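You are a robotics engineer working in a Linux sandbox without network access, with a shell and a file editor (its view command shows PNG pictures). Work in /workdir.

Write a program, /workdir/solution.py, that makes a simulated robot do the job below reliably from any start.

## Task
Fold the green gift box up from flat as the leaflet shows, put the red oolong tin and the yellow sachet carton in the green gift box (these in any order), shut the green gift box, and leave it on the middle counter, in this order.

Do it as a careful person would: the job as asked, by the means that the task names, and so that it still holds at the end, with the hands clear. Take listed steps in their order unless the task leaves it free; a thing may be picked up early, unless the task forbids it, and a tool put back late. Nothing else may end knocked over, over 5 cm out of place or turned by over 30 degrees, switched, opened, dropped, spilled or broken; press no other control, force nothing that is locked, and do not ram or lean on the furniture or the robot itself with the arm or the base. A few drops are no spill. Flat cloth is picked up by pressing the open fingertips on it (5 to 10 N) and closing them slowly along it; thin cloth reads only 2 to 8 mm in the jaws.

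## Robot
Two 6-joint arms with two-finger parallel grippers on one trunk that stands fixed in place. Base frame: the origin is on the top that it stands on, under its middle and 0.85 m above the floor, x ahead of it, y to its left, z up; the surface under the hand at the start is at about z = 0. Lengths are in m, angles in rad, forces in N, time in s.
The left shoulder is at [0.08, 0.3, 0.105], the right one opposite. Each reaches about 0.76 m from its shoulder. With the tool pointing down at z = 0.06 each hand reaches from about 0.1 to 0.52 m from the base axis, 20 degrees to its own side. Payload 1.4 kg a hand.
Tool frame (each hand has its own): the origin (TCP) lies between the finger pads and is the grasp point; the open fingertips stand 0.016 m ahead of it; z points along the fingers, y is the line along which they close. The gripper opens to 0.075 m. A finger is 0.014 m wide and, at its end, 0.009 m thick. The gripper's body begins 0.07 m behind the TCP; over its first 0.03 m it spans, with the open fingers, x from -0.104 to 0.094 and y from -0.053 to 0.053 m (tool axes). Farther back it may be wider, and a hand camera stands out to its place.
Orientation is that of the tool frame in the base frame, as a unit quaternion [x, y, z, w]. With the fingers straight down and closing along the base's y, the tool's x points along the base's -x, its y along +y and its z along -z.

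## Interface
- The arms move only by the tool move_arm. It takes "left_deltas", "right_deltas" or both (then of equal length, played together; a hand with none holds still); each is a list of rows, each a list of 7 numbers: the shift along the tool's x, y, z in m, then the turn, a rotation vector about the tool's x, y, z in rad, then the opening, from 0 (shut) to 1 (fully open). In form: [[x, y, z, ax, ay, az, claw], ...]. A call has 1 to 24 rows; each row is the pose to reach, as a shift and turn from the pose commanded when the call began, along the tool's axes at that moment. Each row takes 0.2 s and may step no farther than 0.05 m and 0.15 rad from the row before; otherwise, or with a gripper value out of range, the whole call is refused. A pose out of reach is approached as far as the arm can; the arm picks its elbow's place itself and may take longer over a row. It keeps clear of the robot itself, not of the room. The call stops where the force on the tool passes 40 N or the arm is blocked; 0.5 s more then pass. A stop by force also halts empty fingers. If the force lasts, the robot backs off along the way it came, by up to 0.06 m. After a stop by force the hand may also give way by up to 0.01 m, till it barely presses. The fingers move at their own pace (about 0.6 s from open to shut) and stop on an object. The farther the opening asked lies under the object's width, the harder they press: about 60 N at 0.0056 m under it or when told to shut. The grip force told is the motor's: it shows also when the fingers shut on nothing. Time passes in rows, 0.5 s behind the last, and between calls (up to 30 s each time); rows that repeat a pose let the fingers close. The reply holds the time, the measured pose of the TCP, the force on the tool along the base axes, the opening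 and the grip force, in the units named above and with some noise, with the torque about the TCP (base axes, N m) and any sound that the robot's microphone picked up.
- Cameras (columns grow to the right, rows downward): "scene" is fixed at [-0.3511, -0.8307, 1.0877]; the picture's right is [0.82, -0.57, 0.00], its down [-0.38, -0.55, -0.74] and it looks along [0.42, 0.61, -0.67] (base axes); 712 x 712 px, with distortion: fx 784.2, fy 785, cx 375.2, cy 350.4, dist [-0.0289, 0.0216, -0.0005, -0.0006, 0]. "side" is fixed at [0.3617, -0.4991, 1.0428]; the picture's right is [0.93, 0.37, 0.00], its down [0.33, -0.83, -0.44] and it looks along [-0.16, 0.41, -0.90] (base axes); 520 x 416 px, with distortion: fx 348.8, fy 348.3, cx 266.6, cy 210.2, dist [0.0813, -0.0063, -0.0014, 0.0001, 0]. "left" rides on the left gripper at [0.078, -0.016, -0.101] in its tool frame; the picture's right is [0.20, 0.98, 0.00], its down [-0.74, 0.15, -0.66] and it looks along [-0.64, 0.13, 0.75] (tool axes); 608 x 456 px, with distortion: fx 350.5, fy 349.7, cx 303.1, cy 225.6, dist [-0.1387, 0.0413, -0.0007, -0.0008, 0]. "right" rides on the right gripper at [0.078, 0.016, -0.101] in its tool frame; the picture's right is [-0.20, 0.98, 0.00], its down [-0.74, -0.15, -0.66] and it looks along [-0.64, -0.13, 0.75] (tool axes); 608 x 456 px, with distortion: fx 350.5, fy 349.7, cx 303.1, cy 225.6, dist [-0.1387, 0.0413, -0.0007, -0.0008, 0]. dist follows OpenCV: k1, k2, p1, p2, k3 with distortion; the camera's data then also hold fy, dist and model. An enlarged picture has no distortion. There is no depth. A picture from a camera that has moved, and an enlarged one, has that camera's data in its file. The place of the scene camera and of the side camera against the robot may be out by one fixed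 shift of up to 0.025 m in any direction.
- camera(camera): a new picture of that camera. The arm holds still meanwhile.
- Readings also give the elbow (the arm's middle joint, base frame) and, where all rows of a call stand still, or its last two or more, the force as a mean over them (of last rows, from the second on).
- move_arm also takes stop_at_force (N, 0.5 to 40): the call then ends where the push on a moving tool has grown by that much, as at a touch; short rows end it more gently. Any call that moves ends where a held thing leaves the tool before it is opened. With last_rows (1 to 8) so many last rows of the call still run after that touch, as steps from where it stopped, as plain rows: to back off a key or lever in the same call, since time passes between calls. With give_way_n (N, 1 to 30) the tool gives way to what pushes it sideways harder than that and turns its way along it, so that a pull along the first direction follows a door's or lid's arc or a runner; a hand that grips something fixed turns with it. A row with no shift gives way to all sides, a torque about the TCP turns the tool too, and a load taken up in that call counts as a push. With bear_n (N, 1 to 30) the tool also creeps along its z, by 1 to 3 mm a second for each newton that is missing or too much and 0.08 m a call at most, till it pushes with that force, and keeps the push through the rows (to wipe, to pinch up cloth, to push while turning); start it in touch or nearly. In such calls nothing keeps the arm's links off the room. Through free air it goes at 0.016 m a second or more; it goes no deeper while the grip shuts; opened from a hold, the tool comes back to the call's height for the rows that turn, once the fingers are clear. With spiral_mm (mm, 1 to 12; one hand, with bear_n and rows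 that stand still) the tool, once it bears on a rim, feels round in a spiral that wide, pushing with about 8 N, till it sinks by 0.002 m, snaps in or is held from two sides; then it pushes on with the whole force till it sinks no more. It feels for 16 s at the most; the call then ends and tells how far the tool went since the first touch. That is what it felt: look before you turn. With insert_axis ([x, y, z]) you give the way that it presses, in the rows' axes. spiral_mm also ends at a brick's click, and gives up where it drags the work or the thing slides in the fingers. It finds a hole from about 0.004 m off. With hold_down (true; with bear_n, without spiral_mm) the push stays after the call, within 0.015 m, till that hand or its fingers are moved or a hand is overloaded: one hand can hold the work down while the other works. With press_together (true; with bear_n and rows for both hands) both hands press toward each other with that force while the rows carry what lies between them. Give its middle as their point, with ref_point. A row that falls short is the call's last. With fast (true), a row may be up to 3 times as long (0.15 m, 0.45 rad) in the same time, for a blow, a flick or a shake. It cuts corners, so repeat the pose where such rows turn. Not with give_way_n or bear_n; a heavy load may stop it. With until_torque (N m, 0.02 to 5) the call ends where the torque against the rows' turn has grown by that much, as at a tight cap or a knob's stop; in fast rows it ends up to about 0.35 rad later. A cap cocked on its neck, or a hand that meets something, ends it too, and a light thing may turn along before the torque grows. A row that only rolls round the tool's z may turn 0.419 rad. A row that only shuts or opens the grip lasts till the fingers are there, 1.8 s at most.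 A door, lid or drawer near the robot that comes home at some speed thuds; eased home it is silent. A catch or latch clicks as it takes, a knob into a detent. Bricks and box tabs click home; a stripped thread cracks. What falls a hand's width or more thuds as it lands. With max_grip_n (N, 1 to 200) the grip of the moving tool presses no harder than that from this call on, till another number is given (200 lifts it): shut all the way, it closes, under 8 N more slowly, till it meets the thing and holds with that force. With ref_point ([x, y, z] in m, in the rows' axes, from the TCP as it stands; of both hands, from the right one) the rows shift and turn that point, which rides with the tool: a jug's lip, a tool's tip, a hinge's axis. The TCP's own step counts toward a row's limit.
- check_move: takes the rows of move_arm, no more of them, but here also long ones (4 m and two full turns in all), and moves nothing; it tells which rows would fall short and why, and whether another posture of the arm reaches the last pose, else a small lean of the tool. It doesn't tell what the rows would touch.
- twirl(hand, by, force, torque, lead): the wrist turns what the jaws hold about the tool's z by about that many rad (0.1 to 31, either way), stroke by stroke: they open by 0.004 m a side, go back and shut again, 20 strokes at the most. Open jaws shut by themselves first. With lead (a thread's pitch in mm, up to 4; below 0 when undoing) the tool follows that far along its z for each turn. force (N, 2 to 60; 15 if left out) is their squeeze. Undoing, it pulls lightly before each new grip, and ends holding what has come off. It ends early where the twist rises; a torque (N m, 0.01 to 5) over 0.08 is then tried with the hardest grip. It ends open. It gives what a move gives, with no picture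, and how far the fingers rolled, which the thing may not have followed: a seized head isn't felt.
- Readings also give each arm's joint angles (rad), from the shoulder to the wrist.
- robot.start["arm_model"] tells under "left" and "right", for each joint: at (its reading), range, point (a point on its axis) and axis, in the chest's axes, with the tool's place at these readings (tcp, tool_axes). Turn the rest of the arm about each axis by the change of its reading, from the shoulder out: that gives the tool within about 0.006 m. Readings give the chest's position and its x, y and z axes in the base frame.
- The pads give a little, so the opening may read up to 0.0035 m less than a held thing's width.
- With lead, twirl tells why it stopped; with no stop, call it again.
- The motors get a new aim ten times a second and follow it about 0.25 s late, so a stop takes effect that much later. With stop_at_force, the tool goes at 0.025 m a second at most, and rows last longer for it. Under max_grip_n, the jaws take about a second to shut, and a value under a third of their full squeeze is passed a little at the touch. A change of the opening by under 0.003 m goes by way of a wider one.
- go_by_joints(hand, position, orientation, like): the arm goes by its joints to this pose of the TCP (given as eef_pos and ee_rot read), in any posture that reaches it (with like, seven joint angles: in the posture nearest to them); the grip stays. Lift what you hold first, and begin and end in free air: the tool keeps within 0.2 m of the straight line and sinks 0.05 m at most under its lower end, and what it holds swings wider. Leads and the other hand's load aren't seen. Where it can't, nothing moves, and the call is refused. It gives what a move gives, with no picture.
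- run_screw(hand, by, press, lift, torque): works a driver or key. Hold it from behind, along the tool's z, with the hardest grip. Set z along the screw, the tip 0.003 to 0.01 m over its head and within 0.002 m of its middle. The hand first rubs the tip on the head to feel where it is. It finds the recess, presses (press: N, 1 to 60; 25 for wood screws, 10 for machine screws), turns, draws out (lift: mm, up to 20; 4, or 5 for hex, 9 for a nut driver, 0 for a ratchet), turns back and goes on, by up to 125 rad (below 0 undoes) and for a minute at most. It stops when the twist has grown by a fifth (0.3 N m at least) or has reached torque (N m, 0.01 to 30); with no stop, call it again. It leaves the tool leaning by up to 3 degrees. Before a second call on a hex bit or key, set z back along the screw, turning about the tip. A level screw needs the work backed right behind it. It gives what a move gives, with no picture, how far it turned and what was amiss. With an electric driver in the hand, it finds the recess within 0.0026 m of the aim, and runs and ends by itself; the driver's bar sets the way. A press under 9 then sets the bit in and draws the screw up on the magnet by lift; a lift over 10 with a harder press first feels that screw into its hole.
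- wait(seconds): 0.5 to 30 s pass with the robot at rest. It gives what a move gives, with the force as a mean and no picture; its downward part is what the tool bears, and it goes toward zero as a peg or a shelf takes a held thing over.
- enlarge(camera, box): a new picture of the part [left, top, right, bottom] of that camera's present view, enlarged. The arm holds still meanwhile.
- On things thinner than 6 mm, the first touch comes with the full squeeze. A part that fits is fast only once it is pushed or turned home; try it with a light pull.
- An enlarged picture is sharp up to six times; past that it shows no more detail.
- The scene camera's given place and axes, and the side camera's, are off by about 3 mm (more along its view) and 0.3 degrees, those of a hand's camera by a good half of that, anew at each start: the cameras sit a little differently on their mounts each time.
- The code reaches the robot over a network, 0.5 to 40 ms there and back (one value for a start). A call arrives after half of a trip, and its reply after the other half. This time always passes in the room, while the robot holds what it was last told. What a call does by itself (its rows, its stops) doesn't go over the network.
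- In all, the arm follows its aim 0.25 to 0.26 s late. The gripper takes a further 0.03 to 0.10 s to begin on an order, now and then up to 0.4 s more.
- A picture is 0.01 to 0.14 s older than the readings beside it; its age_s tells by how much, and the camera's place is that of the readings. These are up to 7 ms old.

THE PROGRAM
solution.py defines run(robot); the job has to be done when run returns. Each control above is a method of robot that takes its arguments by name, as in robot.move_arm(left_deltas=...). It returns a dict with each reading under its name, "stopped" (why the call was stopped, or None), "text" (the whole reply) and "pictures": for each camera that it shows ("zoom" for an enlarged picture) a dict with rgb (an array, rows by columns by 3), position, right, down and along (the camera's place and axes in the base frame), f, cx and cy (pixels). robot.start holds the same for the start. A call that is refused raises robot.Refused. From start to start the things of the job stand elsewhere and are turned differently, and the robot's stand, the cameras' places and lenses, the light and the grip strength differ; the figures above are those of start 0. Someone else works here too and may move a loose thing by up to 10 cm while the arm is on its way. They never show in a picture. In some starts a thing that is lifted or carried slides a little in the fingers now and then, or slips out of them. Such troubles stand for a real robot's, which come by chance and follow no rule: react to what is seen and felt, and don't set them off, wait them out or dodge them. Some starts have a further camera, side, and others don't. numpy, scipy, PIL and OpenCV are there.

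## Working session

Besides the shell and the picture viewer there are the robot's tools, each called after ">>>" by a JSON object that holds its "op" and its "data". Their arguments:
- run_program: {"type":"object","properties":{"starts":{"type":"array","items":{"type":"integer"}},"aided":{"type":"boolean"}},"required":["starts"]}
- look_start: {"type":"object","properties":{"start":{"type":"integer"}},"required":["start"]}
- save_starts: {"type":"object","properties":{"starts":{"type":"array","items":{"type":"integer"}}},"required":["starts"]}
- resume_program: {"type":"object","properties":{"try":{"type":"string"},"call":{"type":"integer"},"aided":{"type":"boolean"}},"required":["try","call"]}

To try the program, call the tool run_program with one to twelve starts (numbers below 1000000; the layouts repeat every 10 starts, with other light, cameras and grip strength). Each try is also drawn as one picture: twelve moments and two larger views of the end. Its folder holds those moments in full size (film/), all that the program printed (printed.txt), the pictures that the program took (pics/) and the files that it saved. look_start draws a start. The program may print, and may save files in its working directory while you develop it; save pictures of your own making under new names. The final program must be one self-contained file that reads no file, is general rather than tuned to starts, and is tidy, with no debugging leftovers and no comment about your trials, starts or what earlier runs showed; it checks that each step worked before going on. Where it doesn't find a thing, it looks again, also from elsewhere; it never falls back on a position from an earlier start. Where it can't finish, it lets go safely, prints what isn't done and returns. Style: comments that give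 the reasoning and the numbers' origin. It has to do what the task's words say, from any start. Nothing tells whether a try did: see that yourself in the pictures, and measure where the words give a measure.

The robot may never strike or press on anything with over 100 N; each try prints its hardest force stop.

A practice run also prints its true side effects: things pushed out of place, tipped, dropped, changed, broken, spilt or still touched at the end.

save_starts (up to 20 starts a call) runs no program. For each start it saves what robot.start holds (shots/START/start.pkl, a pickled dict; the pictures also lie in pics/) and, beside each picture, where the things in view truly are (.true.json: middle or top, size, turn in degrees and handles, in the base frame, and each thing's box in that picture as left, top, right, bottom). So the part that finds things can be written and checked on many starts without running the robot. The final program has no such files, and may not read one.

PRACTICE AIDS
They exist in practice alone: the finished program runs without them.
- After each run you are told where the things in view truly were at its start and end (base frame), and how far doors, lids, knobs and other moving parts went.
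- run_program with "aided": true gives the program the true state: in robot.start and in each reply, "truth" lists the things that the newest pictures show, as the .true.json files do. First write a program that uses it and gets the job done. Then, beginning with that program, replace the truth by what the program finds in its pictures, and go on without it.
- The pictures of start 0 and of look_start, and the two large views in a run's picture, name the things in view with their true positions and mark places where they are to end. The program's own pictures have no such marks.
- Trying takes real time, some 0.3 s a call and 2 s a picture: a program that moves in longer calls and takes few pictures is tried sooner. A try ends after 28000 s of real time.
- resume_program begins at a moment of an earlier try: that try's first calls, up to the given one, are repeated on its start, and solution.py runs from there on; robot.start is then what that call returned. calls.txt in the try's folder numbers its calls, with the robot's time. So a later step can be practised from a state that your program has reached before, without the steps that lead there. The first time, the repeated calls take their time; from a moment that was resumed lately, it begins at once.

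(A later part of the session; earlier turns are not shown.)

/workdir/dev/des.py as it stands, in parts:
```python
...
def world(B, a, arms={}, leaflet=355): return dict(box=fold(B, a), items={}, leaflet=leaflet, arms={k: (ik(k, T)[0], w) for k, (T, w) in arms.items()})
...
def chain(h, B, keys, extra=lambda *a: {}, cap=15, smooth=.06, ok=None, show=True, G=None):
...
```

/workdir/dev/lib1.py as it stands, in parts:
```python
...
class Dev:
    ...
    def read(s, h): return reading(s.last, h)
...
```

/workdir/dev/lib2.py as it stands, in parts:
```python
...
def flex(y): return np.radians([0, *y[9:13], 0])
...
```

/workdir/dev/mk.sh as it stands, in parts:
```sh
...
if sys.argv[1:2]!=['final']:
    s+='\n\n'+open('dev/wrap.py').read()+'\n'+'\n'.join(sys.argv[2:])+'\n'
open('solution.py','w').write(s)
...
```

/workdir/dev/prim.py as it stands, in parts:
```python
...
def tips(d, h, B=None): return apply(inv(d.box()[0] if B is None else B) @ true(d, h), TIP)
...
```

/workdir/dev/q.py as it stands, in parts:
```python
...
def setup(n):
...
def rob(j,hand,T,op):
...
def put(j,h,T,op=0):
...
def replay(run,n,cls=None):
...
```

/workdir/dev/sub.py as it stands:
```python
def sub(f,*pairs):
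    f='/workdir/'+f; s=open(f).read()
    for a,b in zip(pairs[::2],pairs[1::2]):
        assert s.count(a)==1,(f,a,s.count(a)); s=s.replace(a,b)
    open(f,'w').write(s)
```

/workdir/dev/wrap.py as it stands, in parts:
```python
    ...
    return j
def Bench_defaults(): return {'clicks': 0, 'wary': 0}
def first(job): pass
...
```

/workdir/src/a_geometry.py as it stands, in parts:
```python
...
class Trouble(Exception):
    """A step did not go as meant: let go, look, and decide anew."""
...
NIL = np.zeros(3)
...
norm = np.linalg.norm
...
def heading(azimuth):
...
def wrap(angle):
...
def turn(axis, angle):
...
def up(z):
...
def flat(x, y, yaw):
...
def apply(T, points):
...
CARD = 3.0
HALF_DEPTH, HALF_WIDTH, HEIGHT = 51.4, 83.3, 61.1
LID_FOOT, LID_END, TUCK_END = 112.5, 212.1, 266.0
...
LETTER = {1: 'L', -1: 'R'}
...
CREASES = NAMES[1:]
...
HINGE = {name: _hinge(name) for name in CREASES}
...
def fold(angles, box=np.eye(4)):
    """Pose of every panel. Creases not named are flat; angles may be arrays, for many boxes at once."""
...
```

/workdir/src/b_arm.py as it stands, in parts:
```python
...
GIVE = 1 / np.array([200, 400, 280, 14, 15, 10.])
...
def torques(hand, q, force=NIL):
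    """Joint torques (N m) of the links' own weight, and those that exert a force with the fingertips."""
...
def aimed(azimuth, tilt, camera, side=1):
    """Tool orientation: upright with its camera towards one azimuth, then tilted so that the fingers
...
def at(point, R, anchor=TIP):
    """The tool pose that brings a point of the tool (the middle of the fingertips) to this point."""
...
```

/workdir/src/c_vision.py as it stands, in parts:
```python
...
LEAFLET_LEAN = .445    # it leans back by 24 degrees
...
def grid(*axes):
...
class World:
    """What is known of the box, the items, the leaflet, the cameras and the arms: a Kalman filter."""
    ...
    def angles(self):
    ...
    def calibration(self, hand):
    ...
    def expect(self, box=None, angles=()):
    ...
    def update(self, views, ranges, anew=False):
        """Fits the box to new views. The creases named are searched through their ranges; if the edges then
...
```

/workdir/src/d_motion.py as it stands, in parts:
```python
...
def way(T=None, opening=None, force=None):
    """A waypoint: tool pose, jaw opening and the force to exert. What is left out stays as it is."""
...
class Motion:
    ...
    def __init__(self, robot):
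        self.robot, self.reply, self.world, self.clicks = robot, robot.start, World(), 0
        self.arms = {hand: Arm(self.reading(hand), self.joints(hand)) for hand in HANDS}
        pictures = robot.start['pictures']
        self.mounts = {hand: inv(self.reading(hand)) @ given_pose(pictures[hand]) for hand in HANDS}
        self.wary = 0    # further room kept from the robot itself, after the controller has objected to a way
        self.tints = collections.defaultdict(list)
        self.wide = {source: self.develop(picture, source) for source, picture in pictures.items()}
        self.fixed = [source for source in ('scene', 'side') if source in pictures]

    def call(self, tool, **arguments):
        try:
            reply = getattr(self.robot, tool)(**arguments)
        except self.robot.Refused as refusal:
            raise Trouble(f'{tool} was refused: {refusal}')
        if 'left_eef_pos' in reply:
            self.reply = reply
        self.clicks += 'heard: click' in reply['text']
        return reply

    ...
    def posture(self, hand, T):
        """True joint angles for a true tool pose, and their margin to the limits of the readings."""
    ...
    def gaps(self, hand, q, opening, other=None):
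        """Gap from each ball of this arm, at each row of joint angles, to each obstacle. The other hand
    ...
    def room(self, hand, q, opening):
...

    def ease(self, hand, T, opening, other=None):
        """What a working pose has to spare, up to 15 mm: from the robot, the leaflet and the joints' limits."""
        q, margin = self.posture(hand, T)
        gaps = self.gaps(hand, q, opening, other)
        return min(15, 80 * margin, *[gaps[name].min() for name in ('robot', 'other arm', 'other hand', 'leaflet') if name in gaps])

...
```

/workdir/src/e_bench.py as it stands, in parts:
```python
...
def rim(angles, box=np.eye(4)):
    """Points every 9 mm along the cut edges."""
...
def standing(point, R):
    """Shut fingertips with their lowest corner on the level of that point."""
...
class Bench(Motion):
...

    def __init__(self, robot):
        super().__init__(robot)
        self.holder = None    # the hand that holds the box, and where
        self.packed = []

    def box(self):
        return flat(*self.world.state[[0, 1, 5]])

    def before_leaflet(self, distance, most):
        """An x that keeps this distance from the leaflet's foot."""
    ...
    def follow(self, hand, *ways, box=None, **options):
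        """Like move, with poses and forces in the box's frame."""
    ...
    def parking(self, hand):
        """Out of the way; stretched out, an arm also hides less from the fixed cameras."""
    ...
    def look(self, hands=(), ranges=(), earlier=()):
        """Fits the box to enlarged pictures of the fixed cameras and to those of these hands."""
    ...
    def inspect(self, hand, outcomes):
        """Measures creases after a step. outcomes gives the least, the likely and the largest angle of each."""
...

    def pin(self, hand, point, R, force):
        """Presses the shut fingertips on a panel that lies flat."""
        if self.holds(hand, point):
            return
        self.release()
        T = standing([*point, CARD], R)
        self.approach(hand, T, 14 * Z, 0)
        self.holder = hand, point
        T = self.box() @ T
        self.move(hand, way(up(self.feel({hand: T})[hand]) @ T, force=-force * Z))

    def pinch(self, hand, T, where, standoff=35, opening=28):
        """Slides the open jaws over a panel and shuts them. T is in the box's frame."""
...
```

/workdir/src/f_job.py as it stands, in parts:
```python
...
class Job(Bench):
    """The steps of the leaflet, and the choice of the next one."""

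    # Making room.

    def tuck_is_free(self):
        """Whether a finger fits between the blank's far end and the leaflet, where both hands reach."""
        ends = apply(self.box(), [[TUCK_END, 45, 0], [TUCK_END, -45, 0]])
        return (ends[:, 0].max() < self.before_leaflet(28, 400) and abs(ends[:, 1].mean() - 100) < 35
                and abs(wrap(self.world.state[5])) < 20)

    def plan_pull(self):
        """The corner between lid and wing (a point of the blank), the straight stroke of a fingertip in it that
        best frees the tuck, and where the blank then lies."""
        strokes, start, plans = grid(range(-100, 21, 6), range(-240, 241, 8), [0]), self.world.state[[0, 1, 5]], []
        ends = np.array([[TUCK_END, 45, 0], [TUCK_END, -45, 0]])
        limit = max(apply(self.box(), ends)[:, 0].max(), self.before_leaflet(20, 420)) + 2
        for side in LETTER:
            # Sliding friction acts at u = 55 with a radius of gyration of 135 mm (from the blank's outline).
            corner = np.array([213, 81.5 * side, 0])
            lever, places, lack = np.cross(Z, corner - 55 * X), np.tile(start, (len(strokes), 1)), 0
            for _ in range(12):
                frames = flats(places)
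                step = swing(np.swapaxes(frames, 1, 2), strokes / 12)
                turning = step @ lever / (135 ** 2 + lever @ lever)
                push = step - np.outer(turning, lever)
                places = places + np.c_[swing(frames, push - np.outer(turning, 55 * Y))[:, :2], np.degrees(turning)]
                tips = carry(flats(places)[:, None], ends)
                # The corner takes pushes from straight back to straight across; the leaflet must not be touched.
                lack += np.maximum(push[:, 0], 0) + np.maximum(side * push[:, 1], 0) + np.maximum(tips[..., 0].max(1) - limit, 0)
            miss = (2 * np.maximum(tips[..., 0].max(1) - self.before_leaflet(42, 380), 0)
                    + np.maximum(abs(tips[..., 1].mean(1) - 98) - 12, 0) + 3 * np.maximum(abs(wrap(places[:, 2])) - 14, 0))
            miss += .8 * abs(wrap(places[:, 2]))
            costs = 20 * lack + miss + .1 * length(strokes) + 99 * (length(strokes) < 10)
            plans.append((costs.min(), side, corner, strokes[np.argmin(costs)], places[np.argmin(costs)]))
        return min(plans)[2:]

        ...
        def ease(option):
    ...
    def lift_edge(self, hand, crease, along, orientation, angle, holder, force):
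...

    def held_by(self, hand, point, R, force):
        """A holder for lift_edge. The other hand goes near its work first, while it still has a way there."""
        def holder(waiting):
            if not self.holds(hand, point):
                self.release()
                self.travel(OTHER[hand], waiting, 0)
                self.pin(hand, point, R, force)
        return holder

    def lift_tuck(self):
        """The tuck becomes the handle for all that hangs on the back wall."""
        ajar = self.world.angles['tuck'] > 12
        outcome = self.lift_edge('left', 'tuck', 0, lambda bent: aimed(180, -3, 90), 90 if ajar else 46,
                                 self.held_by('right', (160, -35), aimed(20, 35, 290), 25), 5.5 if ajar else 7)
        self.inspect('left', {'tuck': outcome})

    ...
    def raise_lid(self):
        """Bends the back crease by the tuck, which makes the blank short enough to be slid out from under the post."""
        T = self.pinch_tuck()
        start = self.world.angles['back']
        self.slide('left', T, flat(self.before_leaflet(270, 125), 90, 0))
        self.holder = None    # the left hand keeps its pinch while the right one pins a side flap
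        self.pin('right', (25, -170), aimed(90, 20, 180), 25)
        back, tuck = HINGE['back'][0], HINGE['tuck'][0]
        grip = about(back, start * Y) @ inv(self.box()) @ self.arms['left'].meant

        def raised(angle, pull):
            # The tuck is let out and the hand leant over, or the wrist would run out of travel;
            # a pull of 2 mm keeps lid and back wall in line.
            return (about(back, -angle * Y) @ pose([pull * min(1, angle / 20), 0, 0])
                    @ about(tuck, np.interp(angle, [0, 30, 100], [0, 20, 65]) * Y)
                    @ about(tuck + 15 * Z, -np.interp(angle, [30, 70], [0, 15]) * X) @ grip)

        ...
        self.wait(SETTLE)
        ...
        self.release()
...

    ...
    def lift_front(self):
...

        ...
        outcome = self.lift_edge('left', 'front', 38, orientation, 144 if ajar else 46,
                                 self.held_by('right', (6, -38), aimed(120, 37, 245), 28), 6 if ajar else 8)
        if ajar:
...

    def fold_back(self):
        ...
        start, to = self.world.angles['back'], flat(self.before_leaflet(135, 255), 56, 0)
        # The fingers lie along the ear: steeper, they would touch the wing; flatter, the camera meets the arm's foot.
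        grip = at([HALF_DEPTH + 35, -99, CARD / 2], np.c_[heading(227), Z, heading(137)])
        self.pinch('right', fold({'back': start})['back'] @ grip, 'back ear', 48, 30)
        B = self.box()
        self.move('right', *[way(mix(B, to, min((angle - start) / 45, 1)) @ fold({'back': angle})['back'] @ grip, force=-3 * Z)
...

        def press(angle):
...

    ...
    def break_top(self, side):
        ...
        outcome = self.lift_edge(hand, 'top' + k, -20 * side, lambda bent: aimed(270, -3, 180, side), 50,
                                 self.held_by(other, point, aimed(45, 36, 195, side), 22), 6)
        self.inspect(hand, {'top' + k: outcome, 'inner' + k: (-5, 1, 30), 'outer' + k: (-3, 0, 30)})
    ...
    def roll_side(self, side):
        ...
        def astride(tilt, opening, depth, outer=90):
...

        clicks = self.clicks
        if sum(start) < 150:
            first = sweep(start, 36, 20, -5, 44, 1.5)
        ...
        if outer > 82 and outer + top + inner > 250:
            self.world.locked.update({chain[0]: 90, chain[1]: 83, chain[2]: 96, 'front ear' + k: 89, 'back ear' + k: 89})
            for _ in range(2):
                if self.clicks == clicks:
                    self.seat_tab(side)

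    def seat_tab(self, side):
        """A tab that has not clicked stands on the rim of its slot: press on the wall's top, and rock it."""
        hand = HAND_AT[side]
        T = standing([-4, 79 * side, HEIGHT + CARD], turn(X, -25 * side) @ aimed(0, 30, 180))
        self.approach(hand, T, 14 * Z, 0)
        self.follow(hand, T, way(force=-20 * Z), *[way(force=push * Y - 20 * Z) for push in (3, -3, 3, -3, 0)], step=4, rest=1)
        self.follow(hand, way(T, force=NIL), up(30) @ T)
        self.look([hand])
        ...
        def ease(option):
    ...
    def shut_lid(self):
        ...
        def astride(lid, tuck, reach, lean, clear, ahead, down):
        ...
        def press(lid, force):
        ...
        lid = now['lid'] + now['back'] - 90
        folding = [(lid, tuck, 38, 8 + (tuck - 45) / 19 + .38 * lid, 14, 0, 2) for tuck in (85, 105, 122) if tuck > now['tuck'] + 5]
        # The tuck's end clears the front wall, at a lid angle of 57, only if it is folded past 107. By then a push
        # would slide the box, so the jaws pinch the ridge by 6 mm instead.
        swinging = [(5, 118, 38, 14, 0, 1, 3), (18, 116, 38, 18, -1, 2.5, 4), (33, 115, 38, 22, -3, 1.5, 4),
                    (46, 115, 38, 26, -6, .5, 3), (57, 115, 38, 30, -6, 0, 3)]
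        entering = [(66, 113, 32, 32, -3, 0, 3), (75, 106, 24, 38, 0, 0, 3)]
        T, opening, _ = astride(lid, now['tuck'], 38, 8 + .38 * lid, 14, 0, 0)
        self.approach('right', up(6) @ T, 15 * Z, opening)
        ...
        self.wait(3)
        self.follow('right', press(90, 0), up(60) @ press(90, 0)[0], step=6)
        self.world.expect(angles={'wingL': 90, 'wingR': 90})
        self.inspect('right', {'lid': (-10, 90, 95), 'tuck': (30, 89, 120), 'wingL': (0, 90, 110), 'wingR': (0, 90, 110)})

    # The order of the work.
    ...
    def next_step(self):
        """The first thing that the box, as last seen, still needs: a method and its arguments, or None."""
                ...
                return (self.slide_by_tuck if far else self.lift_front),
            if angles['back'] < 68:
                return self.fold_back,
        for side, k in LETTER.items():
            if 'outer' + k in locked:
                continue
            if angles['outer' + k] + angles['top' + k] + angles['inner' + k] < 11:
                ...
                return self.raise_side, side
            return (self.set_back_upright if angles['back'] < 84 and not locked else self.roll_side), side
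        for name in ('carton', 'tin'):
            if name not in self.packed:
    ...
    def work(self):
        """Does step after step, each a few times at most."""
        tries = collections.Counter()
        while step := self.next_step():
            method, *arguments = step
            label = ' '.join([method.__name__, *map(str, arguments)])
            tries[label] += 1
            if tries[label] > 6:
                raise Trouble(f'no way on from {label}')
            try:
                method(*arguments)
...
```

```bash
cd /workdir; cat src/b_arm.py; cat dev/dryrun.py
```

```text
# ---------------------------------------------------------------------------------- the arms
# Link lengths and ranges are those of robot.start["arm_model"], with the right arm's sense of turning.

FOOT = {'left': np.array([60., 300, 105]), 'right': np.array([60., -300, 105])}
UPPER_ARM, FOREARM, ELBOW_BEND, WRIST = 264., 252.3, .2403, 74.
HAND = np.array([43.9, 0, 166.4])
LOW = np.array([-2.58, -1.5359, .0349, -1.5359, -1.5359, -2.0595])
HIGH = np.array([2.58, 2.0595, 3.0543, 1.5359, 1.5359, 2.0595])
TIP = np.array([0, 0, 16.])

# How far each joint trails its command by friction (rad), and how far it gives way beyond that
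# (rad per N m): from the joint readings in free air and while pressing on the counter.
SLACK = np.radians([.35, .2, .35, 1.35, .52, .48])
GIVE = 1 / np.array([200, 400, 280, 14, 15, 10.])

# What is calibrated for an arm, as (expected value, spread): six joint offsets, the sag of joints
# 2 to 5 in degrees per N m, shift and tilt of its foot, shift and turn of its camera.
ARM_GUESS = np.array([0, 0, .7, 0, 0, 0] + [.07, .05, .7, .7] + [0, 0, 0, -.1, -.6] + [-1.4, .6, -1.3, 0, 0, 0])
ARM_SPREAD = np.array([1, 1, 1, 3, 3, 3] + [.05, .05, .3, .3] + [12, 6, 4, .3, .5] + [1.5, 1.5, 1.5, .2, .2, .2])


def swivel(axis, angle):
    """Rotation matrices about a coordinate axis (0, 1, 2), for an angle or an array of them, in rad."""
    R = np.zeros(np.shape(angle) + (3, 3))
    i, j = (axis + 1) % 3, (axis + 2) % 3
    R[..., axis, axis], R[..., j, i], R[..., i, j] = 1, np.sin(angle), -np.sin(angle)
    R[..., i, i] = R[..., j, j] = np.cos(angle)
    return R


def links(hand, q):
    """Shoulder, elbow, wrist and hand joint, and the frames of the foot, the wrist and the tool."""
    q = np.asarray(q).T
    base = swivel(2, q[0])
    shoulder = FOOT[hand] + 20 * base[..., 0]
    elbow = shoulder + UPPER_ARM * (base @ swivel(1, q[1]))[..., 2]
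    wrist = elbow + FOREARM * (base @ swivel(1, q[1] + q[2] - ELBOW_BEND))[..., 2]
    pitched = base @ swivel(1, q[1] + q[2] + q[3])
    return shoulder, elbow, wrist, wrist + WRIST * pitched[..., 2], base, pitched, pitched @ swivel(0, q[4]) @ swivel(2, q[5])


def forward(hand, q):
    *_, knuckle, _, _, R = links(hand, q)
    return pose(knuckle + R @ HAND, R)


def inverse(hand, T):
    """Joint angles for a tool pose, and how far (rad) they are from the nearest limit."""
    R = T[:3, :3]
    knuckle = T[:3, 3] - R @ HAND - FOOT[hand]
    base = np.arctan2(knuckle[1], knuckle[0])
    M = swivel(2, -base) @ R
    pitch = np.arctan2(M[0, 2], M[2, 2]) % (2 * np.pi)
    r, z = np.hypot(*knuckle[:2]) - 20 - WRIST * np.sin(pitch), knuckle[2] - WRIST * np.cos(pitch)
    stretch = (r * r + z * z - UPPER_ARM ** 2 - FOREARM ** 2) / (2 * UPPER_ARM * FOREARM)
    bend = np.arccos(np.clip(stretch, -1, 1))
    lean = np.arctan2(r, z) - np.arctan2(FOREARM * np.sin(bend), UPPER_ARM + FOREARM * np.cos(bend))
    q = np.array([base, lean, bend + ELBOW_BEND, pitch - lean - bend - ELBOW_BEND,
                  -np.arcsin(np.clip(M[1, 2], -1, 1)), np.arctan2(M[1, 0], M[1, 1])])
    return q, min(np.min(q - LOW), np.min(HIGH - q), (.97 - stretch) * 4)


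def torques(hand, q, force=NIL):
    """Joint torques (N m) of the links' own weight, and those that exert a force with the fingertips."""
    shoulder, elbow, wrist, knuckle, base, pitched, R = links(hand, q)
    axes = np.array([Z, base[:, 1], base[:, 1], base[:, 1], pitched[:, 0], R[:, 2]])
    joints = np.array([FOOT[hand], shoulder, elbow, wrist, knuckle, knuckle])
    centres = np.array([(shoulder + elbow) / 2, (elbow + wrist) / 2, (wrist + knuckle) / 2, knuckle, knuckle + 70 * R[:, 2]])
    carried = np.triu(np.ones((6, 6)))[:, 1:] * [1.2, 1., .5, .4, .8] * 9.81    # rough link masses in kg
    moment = carried @ centres - carried.sum(1)[:, None] * joints
    weight = moment[:, 0] * axes[:, 1] - moment[:, 1] * axes[:, 0]
    return weight / 1e3, np.sum(axes * ((knuckle + R @ (HAND + TIP) - joints) @ np.cross(np.eye(3), force)), 1) / 1e3


def flex(calibration):
    return np.radians(np.r_[0, calibration[6:10], 0])


def offsets(hand, calibration, q):
    """True joint angles less those read."""
    return np.radians(calibration[:6]) + flex(calibration) * torques(hand, q)[0]


def footing(hand, calibration):
    return pose(calibration[10:13]) @ about(FOOT[hand], [*calibration[13:15], 0])


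def true_tool(hand, calibration, q):
    return footing(hand, calibration) @ forward(hand, q + offsets(hand, calibration, q))


def aimed(azimuth, tilt, camera, side=1):
    """Tool orientation: upright with its camera towards one azimuth, then tilted so that the fingers
    point towards another. side = -1 mirrors it."""
    x = heading(side * camera)
    return turn(np.cross(heading(side * azimuth), Z), tilt) @ np.c_[x, np.cross(-Z, x), -Z]


def at(point, R, anchor=TIP):
    """The tool pose that brings a point of the tool (the middle of the fingertips) to this point."""
    return pose(np.asarray(point, float) - R @ anchor, R)


def _hand_balls():
    """Balls (x, y, z, radius) that fill a finger, a blade that widens away from the camera, and the hand."""
    finger = [(x, r, 16 - behind, r + 1)
              for behind, r, width, count in ((4, 4, 3, 2), (13, 4, 8, 2), (24, 4.5, 19, 3), (37, 7, 30, 3),
                                              (52, 9, 45, 4), (68, 11, 77, 5))
              for x in np.linspace(-width, 7 - r, count)]
    palm = [(x, y, -79, 15) for x in np.linspace(-90, -4, 5) for y in (-35, -12, 12, 35)]
    palm += [(-44, 0, -112, 34), (-44, 0, -140, 34), (80, 0, -114, 30), (15, 0, -115, 16), (42, 0, -115, 16)]
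    return np.array(finger, float), np.array(palm, float)


FINGER, PALM = _hand_balls()
RADII = np.r_[FINGER[:, 3], FINGER[:, 3], PALM[:, 3], 35, 44, 62, [38] * 4, [48] * 2, [38] * 5, [48] * 2]
IN_FINGERS, IN_HAND = 2 * len(FINGER), 2 * len(FINGER) + len(PALM)
POST = np.array([[16., 0, 60], [-116, 0, 400]])    # the rod of the robot's head, between the arms


def fingers(width):
    one = FINGER[:, :3] + [0, width / 2, 0]
    return np.r_[one, one * [1, -1, 1]]


def balls(hand, q, width):
    """Middles of the balls that stand for hand and arm (see RADII), for each row of joint angles."""
    q = np.atleast_2d(q)
    shoulder, elbow, wrist, knuckle, base, pitched, R = links(hand, q)
    shares = np.linspace(.2, 1, 5)
    forearm = base @ swivel(1, q[:, 1] + q[:, 2])
    crank = elbow + forearm @ [-60, 0, 35]    # the forearm is cranked 60 mm off the elbow
    arm = [knuckle, knuckle - 62 * pitched[..., 0], wrist + forearm @ [14, 0, 4]]
    arm += [wrist + f * (crank - wrist) for f in shares] + [elbow] + [elbow + f * (shoulder - elbow) for f in shares]
    arm += [0 * shoulder + FOOT[hand] - z * Z for z in (35, 70)]
    own = np.r_[fingers(width), PALM[:, :3]] + HAND
    return np.concatenate([knuckle[:, None] + own @ np.swapaxes(R, 1, 2), np.stack(arm, 1)], 1)


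import sys
exec(open('/workdir/dev/off.py').read())
class Fake:
    class Refused(Exception): pass
    def __init__(s,start):
        s.start=start; s.r={k:v for k,v in start.items() if k!='pictures'}; s.T={h:rd(start,h) for h in HANDS}; s.t=0; s.n=0; s.job=None
    def rep(s):
        s.n+=1
        for h in HANDS:
            s.r[h+'_eef_pos']=s.T[h][:3,3]/1e3; s.r[h+'_ee_rot']=Rotation.from_matrix(s.T[h][:3,:3]).as_quat()
        s.r['stopped']=None; s.r['text']=''; return dict(s.r)
    def move_arm(s,**k):
        for h in HANDS:
            rows=k.get(h+'_deltas')
            if rows:
                rows=np.array(rows); assert len(rows)<=24
                prev=np.eye(4)
                for r in rows:
                    T=pose(r[:3]*1e3,spin(np.degrees(r[3:6]))); d,a=gap(prev,T); assert d<=50 and a<=8.59,(d,a); prev=T
                s.T[h]=s.T[h]@prev; n=len(rows)
                w=rows[-1,6]*75
                if w<1: w=s.job.shutw(h)
                s.r[h+'_gripper_width']=w/1e3
        s.t+=.2*n+.5
        return s.rep()
    def wait(s,seconds): s.t+=seconds; return s.rep()
    def go_by_joints(s,**k): return s.rep()
class Dry(Job):
    def shutw(s,h):
        import inspect as I
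        fs=[f for f in I.stack(0)]; names=[f.function for f in fs]
        if 'pick' in names and 'travel' not in names: return ITEMS[[f for f in fs if f.function=='pick'][0].frame.f_locals['name']][1]
        if s.arms[h].load: return ITEMS[s.arms[h].load][1]
        if (s.holder and s.holder[0]==h and isinstance(s.holder[1],str)) or 'raise_side' in names: return 2
        return 0
    def view(s,*a,**k): s.pics+=1; return None
    def look(s,hands=(),ranges=(),earlier=()):
        s.pics+=len(hands)+2; s.world.covariance[:22,:22]=np.eye(22); s.world.agreement=1; s.world.expect(angles=s.world.locked); return []
    def locate(s,name,hand=None): return s.world.items[name]
    def find_inside(s,name,hand):
        spots = apply(s.box(), grid((-20, 0, 20), (-40, -20, 0, 20, 40), [20])); s.face(hand, spots.mean(0), spots, lambda rays: rays.any(1).sum()); return np.eye(4)
    def feel(s,poses): s.move_together({h:[T] for h,T in poses.items()}); return {h:0 for h in poses}
    def command(s,hand,T,force):
        import inspect as I
        q,m=s.posture(hand,T); rdq=q-offsets(hand,s.world.calibration(hand),q)
        trav=any(f.function=='travel' for f in I.stack(0))
        s.rec.append((hand,q,m,trav,rdq))
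        Job.command(s,hand,T,force)
        return forward(hand,rdq)
    def send(s,rows,options):
        for h in rows:
            rec=[r for r in s.rec if r[0]==h]
            g=s.gaps(h,[r[1] for r in rec],rows[h][-1][1] if not s.arms[h].load else 55); tr=rec[0][3]
            for k,v in g.items():
                if len(rows)==2 and k in('other arm','other hand'): continue
                if tr: key=('T',h[0],k if k in('other arm','other hand','robot','leaflet','tin','carton','counter') else 'box'); val=v.min()
                elif k in NAMES or k=='counter': key=('W',h[0],k); val=v[:,IN_FINGERS:IN_HAND+8].min()
                else: key=('W',h[0],k); val=v.min()
                s.worst[key]=min(s.worst.get(key,99),val)
            for r in rec:
                mm=np.degrees(np.minimum(r[4]-LOW,HIGH-r[4])); j=int(np.argmin(mm)); key=('J',h[0],'j%d'%(j+1)); s.worst[key]=min(s.worst.get(key,99),mm[j])
                if r[2]<0: s.worst[('J',h[0],'margin')]=min(s.worst.get(('J',h[0],'margin'),0),np.degrees(r[2]))
        s.rec=[]
        Job.send(s,rows,options)
def dry(n,verbose=True,lim=8):
    r,th=shot(n); f=Fake(r); j=Dry(f); f.job=j; j.rec=[]; j.worst={}; j.pics=0; W=j.world
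    b,_=from_truth(th); W.expect(flat(*b))
    L=([v for k,v in th.items() if 'leaflet' in k]+[dict(centre=[.5,.14])])[0]; W.leaflet=(L['centre'][0]*1e3-96.5,L['centre'][1]*1e3-210,L['centre'][1]*1e3+210)
    for k,nm in (('tin','red oolong tin'),('carton','yellow sachet carton')): W.items[k]=pose(np.array(th[nm]['centre'])*1e3,turn(Z,th[nm]['yaw']))
    def bear():
        for hand in HANDS:
            T=j.tool(hand); j.move(hand, pose([min(0, 250 - T[0, 3]), 0, 0]) @ T, step=35)
        for hand in HANDS:
            used=[]
            for u, v in [(200, 0), (150, 100), (0, -150), (150, -100), (0, 150), (-60, 0)]:
                points = apply(W.box, RIM_POINT[::3])
                used.append(j.face(hand, apply(W.box, [u, v, 0]), points, lambda rays: min(rays.any(1).sum(), 60), used, room=50))
            if verbose: print('   ',hand,np.degrees(used).round().astype(int).tolist())
            j.park(hand)
    step=(bear,); cnt=0
    while step and cnt<45:
        cnt+=1; t0,n0,c0,p0=f.t,f.n,time.process_time(),j.pics; j.worst={}; err=''
        try: step[0](*step[1:])
        except Trouble as e:
            import traceback; tb=traceback.extract_tb(e.__traceback__); err=' TROUBLE '+str(e)+' '+'>'.join('%s:%d'%(x.name,x.lineno) for x in tb[1:])
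        bad=' '.join('%s%s:%s=%.0f'%(k[0],k[1],k[2].replace(' ','_'),v) for k,v in sorted(j.worst.items()) if v<(lim if k[0]!='J' else 4))
        if verbose or err or bad: print(n,step[0].__name__,*step[1:],'| %ds %dc %dp cpu%.1f'%(f.t-t0,f.n-n0,j.pics-p0,time.process_time()-c0),W.state[[0,1,5]].round().astype(int).tolist(),bad,err)
        if err: break
        step=j.next_step()
    print(n,'total',int(f.t),'s',f.n,'calls',j.pics,'pics')
    return j
if __name__=='__main__':
    for n in sys.argv[1:]: dry(int(n),len(sys.argv)<3)
```

```bash
cd /workdir; cp -r src bak/src_086; cat > /tmp/a.py <<'E'
exec(open('/workdir/dev/q.py').read())
j=replay('086_start118',110)
def e2(hand,T,force,other):
    q,m=j.posture(hand,T); c=j.world.calibration(hand); q2=q+(GIVE+flex(c))*torques(hand,q,force)[1]
    g=j.gaps(hand,[q,q2],0,other); v={k:g[k].min() for k in ('robot','other arm','other hand','leaflet')}; v['m']=80*m
    k=min(v,key=v.get); return v[k],k
for box in [(13,21,17),(24,94,6),(40,70,13),(47,100,0),(50,160,-14),(30,150,-14),(100,97,-2),(110,40,14),(110,165,-14),(70,40,18)]:
    j.world.expect(flat(*box)); B=j.box()
    L=B@at([TUCK_END+8,0,0],aimed(180,-3,90),[0,8,16]); put(j,'left',L)
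    out=[]
    for pt in ((160,-35),(180,-35)):
      for az,t,cam in ((20,35,290),(45,35,290),(45,35,260),(60,35,240),(80,35,230),(20,25,290),(20,35,250),(0,35,250)):
        v,k=e2('right',B@standing([*pt,CARD],aimed(az,t,cam)),-25*Z,None); out.append('%4.0f%s'%(v,k.replace('other ','')[0]))
    print(box,*out)
E
python3 /tmp/a.py
```

```text
(13, 21, 17)   -9r    2r   31a  -11a  -46a   15r   26r   19r    5r   15r    8a  -31a  -58a   21a   25a   27a
(24, 94, 6)   32r   30r   38a   -4a  -44a   37a   23r    8r   37a   25a   16a  -25a  -60a   21a   22a   13a
(40, 70, 13)   35r   33r   30a  -11a  -47a   40a   45a   28a   37a   25a    8a  -31a  -59a   21a   25a   27a
(47, 100, 0)   42a   43a   37a   -2a  -43a   35a   30r    8a   37a   24a   18a  -24a  -60a   20a   21a   16a
(50, 160, -14)   -4a   40a   21r   -6a  -33a   -5a   -4r  -22a    2a   24a   15a  -24a  -53a    9a   11r   -7a
(30, 150, -14)    7a   28r   10r   -6a  -30a   -1a  -23r  -24a    9a   24a   15a  -24a  -51a    9a   -6r   -9a
(100, 97, -2)   40a   42a   35a   -8a  -47a   38a   41a   19a   36a   23a   12a  -29a  -61a   19a   21a   25a
(110, 40, 14)   55a   42a   20a  -18a  -47a   39a   43a   44a   36a   23a   -1a  -37a  -56a   20a   24a   26a
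(110, 165, -14)    1a   36a   36a   -3a  -39a   12a   13a   -5a   18a   23a   17a  -22a  -58a   12a   18a    8a
(70, 40, 18)   37r   43a   22a  -16a  -47a   40a   44a   45a   37a   24a    1a  -36a  -56a   21a   25a   27a
```

```bash
cd /workdir; grep -n -A14 "def fold_back" bak/src_085/f_job.py | head -30; for r in 085_start100 085_start101 085_start103 085_start105 086_start110 086_start119; do echo $r; awk '/====== fold_back/{f=1;next} /======/{f=0} f' runs/$r/log.txt | grep -E "\{|TROUBLE|inspect.*U" | sed -E 's/(\| )?head pan, tilt: \[[^]]*\]//; s/ +/ /g' | cut -c1-170; done
```

```text
203:    def fold_back(self):
204-        """Pinched by its ear, the back wall can be folded against the counter. Past 137 degrees the ears
205-        bear on the floor, and a fingertip of the other hand presses it on to about 149."""
206-        self.release()
207-        self.park('left')
208-        start, to = self.world.angles['back'], flat(self.before_leaflet(135, 255), 50, 0)
209-        z, x = unit([-.669, .743, 0]), unit([-.743, -.669, 0])    # in the ear's plane, 42 degrees off its length
210-        grip = at([HALF_DEPTH + 38, -98, CARD / 2], np.c_[x, np.cross(z, x), z])
211-        self.pinch('right', fold({'back': start})['back'] @ grip, 'back ear', 55, 30)
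212-        B = self.box()
213-        self.move('right', *[way(mix(B, to, min((angle - start) / 45, 1)) @ fold({'back': angle})['back'] @ grip, force=-3 * Z)
214-                             for angle in np.linspace(start, 137, 9)[1:]], step=10, rest=1)
215-        self.world.expect(to, {'back': 133, 'lid': 0})
216-        self.look(ranges={'back': (100, 145), 'lid': (-25, 15)})
217-        angles = self.world.angles
085_start100
 175 313.7 move shut_on_card<pinch<fold_back r5 F[ 3 -2 0] w1.5 g60 {lid-0}
 176 319.2 move fold_back r24 F[1 2 4] w1.5 g60 {box246,62,2^1 B123}
 177 320.5 move fold_back r4 F[-1 -1 8] w1.5 g60 {box251,62,1^1 B136}
 187 331.6 move fold_back l7 F[ 3 8 22] w0.0 g46 {B143 beL-11 beR-11}
 188 338.1 wait wait<fold_back {B149 beL-29 beR-29}
 189 342.1 move fold_back l17 F[ 1 -1 -3] w0.0 g46 {beL-12 beR-12}
 190 347.6 move travel<park<fold_back r24 F[-4 0 -2] w27.8 g0 {F76 B88}
 192 353.6 move travel<way_is_free<face<inspect<fold_back l17 F[ 2 -3 3] w0.0 g46 {box243,28,4}
085_start101
 235 412.6 move shut_on_card<pinch<fold_back r5 F[ 2 -1 1] w1.5 g50 {lid0}
 236 418.0 move fold_back r24 F[2 1 5] w1.5 g50 {box255,64,1^2 B123}
 237 419.3 move fold_back r4 F[-1 -1 8] w1.6 g50 {box261,63,1^2 B136}
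 244 423.6 move approach<fold_back l1 F[-5 0 -1] w0.0 g39 {beR-3}
 246 427.6 move withdraw<release<fold_back r8 F[-1 4 2] w27.6 g0 {box261,61,1 B133}
 247 429.5 move fold_back l7 F[ 4 7 20] w0.0 g38 {B142 beL-10 beR-10}
 248 436.1 wait wait<fold_back {B147 beL-25 beR-25}
 249 440.0 move fold_back l17 F[ 0 1 -3] w0.0 g39 {box258,62,2 beL-10 beR-10}
 250 445.5 move travel<park<fold_back r24 F[-6 0 -2] w27.6 g0 {F79 B87}
085_start103
 186 316.1 move pinch<fold_back r6 F[ 1 -2 2] w29.9 g0 {box203,50,-29^1}
 188 323.0 move fold_back r24 F[1 0 4] w1.5 g51 {box236,57,2^1 B123 oR0}
 189 324.3 move fold_back r4 F[-1 0 8] w1.6 g51 {box241,57,1 B136}
 199 335.6 move fold_back l7 F[ 2 7 23] w0.0 g40 {B144 beL-12 beR-12}
 200 342.1 wait wait<fold_back {B149 beL-30 beR-30}
 201 346.1 move fold_back l17 F[ 1 -2 -3] w0.0 g39 {beL-13 beR-13 oR-3}
 202 351.6 move travel<park<fold_back r24 F[-6 0 -2] w27.8 g0 {F77 B88}
085_start105
 202 332.0 move shut_on_card<pinch<fold_back r5 F[-2 0 0] w1.7 g59 {lid-0}
 203 337.4 move fold_back r24 F[2 1 3] w1.7 g59 {box248,56,4 B123}
 204 338.8 move fold_back r4 F[-1 0 7] w1.7 g59 {box256,56,1 B136}
 211 343.1 move approach<fold_back l1 F[-5 1 -2] w0.0 g45 {box259,55,0^1}
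 214 349.3 move fold_back l7 F[ 6 7 18] w0.0 g45 {B142 beL-10 beR-10}
 215 355.8 wait wait<fold_back {B147 beL-25 beR-25}
 216 359.8 move fold_back l17 F[ 0 -1 -3] w0.0 g46 {box252,54,2 beL-10 beR-10}
 217 365.3 move travel<park<fold_back r24 F[-5 0 -1] w27.7 g0 {F79 B87}
086_start110
 195 343.3 move pinch<fold_back r5 F[ 5 -2 -2] w30.2 g0 {box222,43,-29^2}
 196 344.8 move shut_on_card<pinch<fold_back r5 F[-4 1 2] w1.5 g60 {box224,44,-29 B37}
 197 350.2 move fold_back r24 F[0 1 5] w1.5 g60 {box262,77,0^3 B123 beR-3 oR3}
 198 351.6 move fold_back r4 F[-1 0 7] w1.5 g60 {box266,76,-1^3 B136}
 207 360.1 move withdraw<release<fold_back r8 F[2 1 1] w27.7 g0 {box264,73,-3 B126}
 208 362.4 move fold_back l9 F[ 3 4 22] w0.1 g46 {B142 beL-9 beR-9 oR-0}
 209 369.0 wait wait<fold_back {B148 beL-27 beR-27}
 210 372.9 move fold_back l17 F[-4 -1 -2] w0.1 g46 {box258,74,-1 beL-11 beR-11}
 211 378.0 move take_route<travel<park<fold_back r22 F[-6 1 -2] w27.7 g0 {B88}
086_start119
 206 327.8 move pinch<fold_back r5 F[ 5 -2 -2] w29.9 g0 {box200,56,-27^1}
 208 334.7 move fold_back r24 F[-1 1 7] w1.5 g60 {box245,80,-4^5 B123 lid0 beR-7 wR-4 oR5}
 209 336.0 move fold_back r4 F[-1 1 6] w1.5 g60 {box251,77,-4^8 B136 feR-9}
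 217 344.6 move fold_back l7 F[ 5 -1 3] w0.1 g46 {box249,76,-3^6}
 218 346.7 move withdraw<release<fold_back r8 F[2 2 1] w27.8 g0 {box226,57,-11^8 B112 lid3 feR-5 beR-2 wR3 oR1}
 219 348.9 move fold_back l8 F[5 0 5] w0.1 g46 {box220,61,-8 B122}
 221 359.3 move fold_back l17 F[-1 -1 -2] w0.1 g46 {box218,61,-8^2}
 222 365.8 move take_route<travel<park<fold_back r24 F[-6 0 -3] w27.8 g0 {box211,67,-9 B74}
```

```bash
cd /workdir; cat > /tmp/p.py <<'E'
exec(open('/workdir/dev/sub.py').read())
sub('src/f_job.py',
"""        # The fingers lie along the ear: steeper, they would touch the wing; flatter, the camera meets the arm's foot.
        grip = at([HALF_DEPTH + 35, -99, CARD / 2], np.c_[heading(227), Z, heading(137)])
        self.pinch('right', fold({'back': start})['back'] @ grip, 'back ear', 48, 30)
""","""        # The fingers lie in the ear's plane: steeper, they would touch the wing; flatter, the camera meets the arm's foot.
        grip = at([HALF_DEPTH + 40, -100, CARD / 2], np.c_[heading(222), Z, heading(132)])
        self.pinch('right', fold({'back': start})['back'] @ grip, 'back ear', 48, 30)
""",
"""self.held_by('right', (6, -38), aimed(120, 37, 245), 28), 6 if ajar else 8)""",
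"""self.held_by('right', (7, -37), 25, aimed(135, 32, 255)), 6 if ajar else 8)""",
"""    def held_by(self, hand, point, R, force):
""","""    def held_by(self, hand, point, force, *orientations):
""",
"""                self.pin(hand, point, R, force)
""","""                self.pin(hand, point, force, *orientations)
""",
"""        outcome = self.lift_edge('left', 'tuck', 0, lambda bent: aimed(180, -3, 90), 90 if ajar else 46,
                                 self.held_by('right', (160, -35), aimed(20, 35, 290), 25), 5.5 if ajar else 7)
""","""        holder = self.held_by('right', (160, -35), 25, *[aimed(azimuth, 35, camera) for camera, azimuth in grid((290, 260), (20, 45))])
        outcome = self.lift_edge('left', 'tuck', 0, lambda bent: aimed(180, -3, 90), 90 if ajar else 46, holder, 5.5 if ajar else 7)
""",
"self.pin('right', (25, -170), aimed(90, 20, 180), 25)","self.pin('right', (25, -170), 25, aimed(90, 20, 180))",
"self.held_by(other, point, aimed(45, 36, 195, side), 22), 6)","self.held_by(other, point, 22, aimed(45, 36, 195, side)), 6)",
"""            miss = (2 * np.maximum(tips[..., 0].max(1) - self.before_leaflet(42, 380), 0)
                    + np.maximum(abs(tips[..., 1].mean(1) - 98) - 12, 0) + 3 * np.maximum(abs(wrap(places[:, 2])) - 14, 0))
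            miss += .8 * abs(wrap(places[:, 2]))
""","""            far, yaw = tips[..., 0].max(1), abs(wrap(places[:, 2]))
            miss = (2 * np.maximum(far - self.before_leaflet(42, 380), 0) + np.maximum(290 - far, 0)
                    + np.maximum(abs(tips[..., 1].mean(1) - 98) - 12, 0) + 3 * np.maximum(yaw - 14, 0) + .8 * yaw)
""",
"""(85, 105, 122) if""","""(85, 105, 124) if""",
"(lid, tuck, 38, 8 +","(lid, tuck, 42, 8 +",
"""        # The tuck's end clears the front wall, at a lid angle of 57, only if it is folded past 107. By then a push
        # would slide the box, so the jaws pinch the ridge by 6 mm instead.
        swinging = [(5, 118, 38, 14, 0, 1, 3), (18, 116, 38, 18, -1, 2.5, 4), (33, 115, 38, 22, -3, 1.5, 4),
                    (46, 115, 38, 26, -6, .5, 3), (57, 115, 38, 30, -6, 0, 3)]
""","""        # The tuck's end clears the front wall, at a lid angle of 57, only if it is folded past 107. By then a push
        # would slide the box, so the jaws pinch the ridge instead, till the wings stop the tuck at about 118.
        swinging = [(5, 124, 44, 14, 0, 1, 3), (18, 124, 44, 18, -1, 2.5, 4), (33, 124, 44, 22, -2, 1.5, 4),
                    (46, 124, 44, 26, -3, .5, 3), (57, 122, 42, 30, -3, 0, 3)]
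""",
"astride(lid, now['tuck'], 38, 8","astride(lid, now['tuck'], 42, 8",
"""up(60) @ press(90, 0)[0], step=6)
        self.world.expect(angles={'wingL': 90, 'wingR': 90})
        self.inspect('right', {'lid': (-10, 90, 95), 'tuck': (30, 89, 120), 'wingL': (0, 90, 110), 'wingR': (0, 90, 110)})
""","""up(50) @ press(90, 0)[0], up(100) @ press(90, 0)[0], step=8)
        # A lid whose tuck has stayed outside springs half open again: find that out before the hand goes anywhere.
        self.world.expect(angles={'wingL': 90, 'wingR': 90, 'lid': 90, 'tuck': 89})
        self.look(['right'], {'lid': (30, 95), 'tuck': (30, 120)})
        now = self.world.angles
        self.inspect('right', {'lid': (-10, now['lid'], 95), 'tuck': (30, now['tuck'], 120)})
""",
"""        clicks = self.clicks
        if sum(start)""","""        self.clicked = False
        if sum(start)""",
"""            self.world.locked.update({chain[0]: 90, chain[1]: 83, chain[2]: 96, 'front ear' + k: 89, 'back ear' + k: 89})
            for _ in range(2):
                if self.clicks == clicks:
                    self.seat_tab(side)
""","""            self.world.locked.update({chain[0]: 90, chain[1]: 83, chain[2]: 96, 'front ear' + k: 89, 'back ear' + k: 89})
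            self.world.expect(angles=self.world.locked)
            self.rolled = side
""",
'''        """A tab that has not clicked stands on the rim of its slot: press on the wall's top, and rock it."""
''','''        """A tab that has not clicked sticks in the mouth of its slot: press on the wall's top, and rock it. The
        push always leans inward, since the wall stands on the floor's very edge and the box would tip over it."""
''',
"""        self.follow(hand, T, way(force=-20 * Z), *[way(force=push * Y - 20 * Z) for push in (3, -3, 3, -3, 0)], step=4, rest=1)
""","""        self.follow(hand, T, *[way(force=-side * push * Y - 22 * Z) for push in (4, 7, 3, 7, 4)], step=4, rest=1)
""",
"""        for side, k in LETTER.items():
            if 'outer' + k in locked:
""","""        if self.rolled and not self.clicked and self.tries['seat_tab', self.rolled] < 3:
            return self.seat_tab, self.rolled
        for side, k in LETTER.items():
            if 'outer' + k in locked:
""",
"""            return (self.set_back_upright if angles['back'] < 84 and not locked else self.roll_side), side
""","""            leaning = angles['back'] < 84 and not locked and self.tries['set_back_upright', side] < 2
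            return (self.set_back_upright if leaning else self.roll_side), side
""",
"""            if angles['back'] < 68:
""","""            untouched = max(angles[name] for name in CREASES if 'ear' in name or 'top' in name) < 12
            if angles['back'] < (79 if untouched and self.tries['fold_back',] < 2 else 68):
""",
"""        tries = collections.Counter()
        while step := self.next_step():
            method, *arguments = step
            label = ' '.join([method.__name__, *map(str, arguments)])
            tries[label] += 1
            if tries[label] > 6:
                raise Trouble(f'no way on from {label}')
""","""        while step := self.next_step():
            method, *arguments = step
            label = method.__name__, *arguments
            self.tries[label] += 1
            if self.tries[label] > 10:
                raise Trouble(f'no way on from {label}')
""",
'''    # Making room.
''','''    def __init__(self, robot):
        super().__init__(robot)
        self.tries = collections.Counter()
        self.rolled = None    # the side whose wall was rolled in last

    # Making room.
''')
sub('src/d_motion.py',"self.robot, self.reply, self.world, self.clicks = robot, robot.start, World(), 0","self.robot, self.reply, self.world, self.clicked = robot, robot.start, World(), False",
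"self.clicks += 'heard: click' in reply['text']","self.clicked |= 'heard: click' in reply['text']",
'''    def ease(self, hand, T, opening, other=None):
        """What a working pose has to spare, up to 15 mm: from the robot, the leaflet and the joints' limits."""
        q, margin = self.posture(hand, T)
        gaps = self.gaps(hand, q, opening, other)
''','''    def ease(self, hand, T, opening, other=None, force=NIL):
        """What a working pose, and the command that presses from it, have to spare (up to 15 mm): from the robot,
        the leaflet and the joints' limits."""
        q, margin = self.posture(hand, T)
        gaps = self.gaps(hand, [q, q + GIVE * torques(hand, q, force)[1]], opening, other)
''')
sub('src/e_bench.py','''    def pin(self, hand, point, R, force):
        """Presses the shut fingertips on a panel that lies flat."""
''','''    def pin(self, hand, point, force, *orientations):
        """Presses the shut fingertips on a panel that lies flat, in the first orientation that has room."""
''',"""        T = standing([*point, CARD], R)
""","""        T = max((standing([*point, CARD], R) for R in orientations), key=lambda T: self.ease(hand, self.box() @ T, 0, force=-force * Z))
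""")
sub('dev/wrap.py',"return {'clicks': 0, 'wary': 0}","return {'clicked': True, 'wary': 0, 'rolled': None, 'tries': collections.Counter()}")
E
python3 /tmp/p.py; sed -i "s/s.r\['stopped'\]=None; s.r\['text'\]=''/s.r['stopped']=None; s.r['text']='heard: click'/" dev/dryrun.py; python3 dev/dryrun.py 8
```

```text
    left [[-6, -26, 121, 75, 15, 53], [-6, -26, 121, 75, 15, 53], [-49, 7, 101, 78, 32, 103], [-49, 2, 107, 67, 1, 11], [-49, 2, 107, 67, 1, 11], [-49, 2, 107, 67, 1, 11]]
    right [[54, 16, 93, 45, -18, -31], [69, 26, 79, 45, -11, -18], [73, 15, 94, 77, -18, -108], [66, -16, 125, 39, 3, 5], [66, -16, 125, 39, 3, 5], [83, 28, 65, 79, -17, -66]]
8 bear | 44s 14c 0p cpu4.4 [64, 150, 10]  
8 set_aside carton | 20s 10c 0p cpu1.0 [64, 150, 10] Wr:carton=-5 
8 pull_back | 10s 5c 6p cpu1.8 [27, 114, -2]  
8 lift_tuck | 29s 15c 9p cpu2.6 [27, 114, -2]  
8 lift_tuck | 15s 7c 6p cpu0.6 [27, 114, -2]  
8 raise_lid | 46s 19c 9p cpu4.0 [180, 40, -28]  
8 lift_front | 30s 14c 9p cpu3.1 [180, 40, -28]  
8 lift_front | 26s 9c 6p cpu1.2 [180, 40, -28]  
8 fold_back | 51s 18c 11p cpu5.9 [220, 56, 0] Jr:j3=3 Tr:robot=-18 Wr:lid=-6 Wr:robot=-20 Wr:tuck=-15 Wr:wingR=-8 
8 break_top 1 | 47s 22c 14p cpu4.2 [220, -35, 0] Tr:robot=8 Wl:other_arm=7 Wr:front=7 Wr:lid=7 
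8 fold_ear 1 back | 32s 13c 11p cpu3.8 [220, -35, 0] Tr:box=4 Tr:other_arm=2 Wl:innerL=-0 Wl:wingL=6 Wr:front=7 Wr:lid=7 
8 fold_ear 1 front | 18s 6c 6p cpu1.2 [220, -35, 0]  
8 raise_side 1 | 27s 11c 6p cpu1.6 [220, -35, 0] Tl:box=-4 Wl:tuck=7 Wl:wingL=-5 
8 roll_side 1 | 22s 11c 6p cpu1.4 [220, -35, 0] Tl:box=1 Wl:innerL=-11 Wl:other_arm=-9 Wl:other_hand=1 Wl:tuck=-9 
8 break_top -1 | 51s 23c 14p cpu4.8 [220, 35, 0] Wl:front=7 Wl:lid=7 Wr:other_arm=7 
8 fold_ear -1 back | 32s 13c 11p cpu4.5 [220, 35, 0] Tl:box=3 Tl:other_arm=7 Wl:front=7 Wl:lid=7 Wr:innerR=-0 Wr:wingR=6 
8 fold_ear -1 front | 19s 7c 6p cpu1.3 [220, 35, 0]  
8 raise_side -1 | 29s 12c 6p cpu1.5 [220, 35, 0] Tr:box=-4 Wr:tuck=7 Wr:wingR=-5 
8 roll_side -1 | 30s 13c 6p cpu2.5 [220, 35, 0] Tr:box=1 Wr:innerR=-11 Wr:tuck=-9 
8 pack carton | 28s 12c 5p cpu3.4 [220, 35, 0] Wr:carton=-5 
8 pack tin | 27s 12c 5p cpu3.1 [220, 35, 0] Wl:tin=-5 
8 fold_wing 1 | 41s 16c 11p cpu2.6 [220, -20, 0] Wl:wingL=-4 
8 fold_wing -1 | 44s 18c 11p cpu2.4 [220, 20, 0] Wr:wingR=-4 
8 shut_lid | 35s 14c 13p cpu2.4 [230, -28, -20] Wl:tuck=-11 Wl:wingL=-7 Wr:tuck=-8 
8 total 763 s 314 calls 187 pics
```

```bash
cd /workdir; cat > /tmp/a.py <<'E'
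exec(open('/workdir/dev/q.py').read())
j=setup(8); j.world.items.clear()
def e2(hand,T,op=0,force=NIL,other=None):
    q,m=j.posture(hand,T); c=j.world.calibration(hand); q2=q+(GIVE+flex(c))*torques(hand,q,force)[1]
    g=j.gaps(hand,[q,q2],op,other); v={k:g[k].min() for k in ('robot','other arm','other hand','leaflet')}; v['m']=80*m
    k=min(v,key=v.get); return '%4.0f%s'%(v[k],k.replace('other ','')[0])
grip = at([HALF_DEPTH + 40, -100, CARD / 2], np.c_[heading(222), Z, heading(132)])
print(j.world.leaflet)
for box in [(213,40,-28),(180,40,-28),(180,60,-28),(180,80,-28),(180,40,-15),(180,60,-15),(180,60,-20),(190,60,-20),(195,50,-20),(200,50,-22),(180,80,-15),(190,70,-5)]:
    A={'back':38,'tuck':48}
    j.world.expect(flat(*box),A); B=j.box()
    put(j,'left',j.parking('left'))
    G=B@fold(A)['back']@grip
    o=[e2('right',G@up(-48),30),rob(j,'right',G@up(-48),30),e2('right',G,30)]
    H=B@standing([7,-37,CARD],aimed(135,32,255)); put(j,'right',H)
    for bent in (0,46,90,120,144):
        R=turn(X, -np.interp(bent, [45, 90, 120], [0, 25, 30])) @ aimed(0, np.interp(bent, [45, 90, 144], [-3, 0, 15]), 90)
        p,ax,out=HINGE['front']; L=B@at(apply(fold({'front':bent})['front'],p+38*ax+HEIGHT*out)+(8*out if bent==0 else 0),R,[0,-8*np.sign(R[:,1]@out),16])
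        put(j,'left',L); o.append(e2('left',L)+e2('right',H,0,-25*Z))
    P=rim(A,B); lf=(j.world.leaflet[0]+LEAFLET_LEAN*P[:,2]-P[:,0]).min(); post=norm(P[P[:,2]<10][:,:2],axis=1).min()
    print(box,*o,'leaf %.0f post %.0f'%(lf,post))
E
python3 /tmp/a.py
```

```text
(354.5, -91.0, 329.0)
(213, 40, -28)   31m col/22=29   21l   40r  51a   23a  23a   35a  35a   22a  22a    8a   8a leaf -15 post 70
(180, 40, -28)    1r col/22=-3   14r   19r  57a   31a  31a   33a  33a   22a  22a    8a   8a leaf 18 post 37
(180, 60, -28)    9r col/22=3   22r    5r  56a   31a  31a   30a  30a   22a  22a    8a   8a leaf 18 post 37
(180, 80, -28)   19r col/22=13   32m   -7r  55a   27r  32a   27a  27a   21a  21a    7a   7a leaf 18 post 41
(180, 40, -15)   20l col/22=67   15l   -4r  65a   25r  36a   37a  37a   23a  23a   10a  10a leaf 29 post 52
(180, 60, -15)    9l col/22=71   -1l   -2r  65a   20r  36a   29r  36a   23a  23a    9a   9a leaf 29 post 51
(180, 60, -20)   25l col/22=44   11l   -2r  64a   25r  33a   36a  36a   22a  22a    9a   9a leaf 23 post 44
(190, 60, -20)   16l col/22=54   12l    3r  63a   30a  30a   36a  36a   22a  23a    9a   9a leaf 13 post 54
(195, 50, -20)   26l col/22=56   14l   13r  62a   29a  29a   36a  36a   23a  23a    9a   9a leaf 8 post 60
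(200, 50, -22)   31m col/22=50   15l   17r  59a   27a  27a   36a  36a   22a  23a    9a   9a leaf 2 post 62
(180, 80, -15)    9l col/22=78  -17l  -19r  65a    8r  36a   21r  36a   23a  23a    9a   9a leaf 29 post 50
(190, 70, -5)  -30l upper/22=122  -42l   -0r  60l   15r  43a   11r  37a   12r  24a   10a  10a leaf 27 post 72
```

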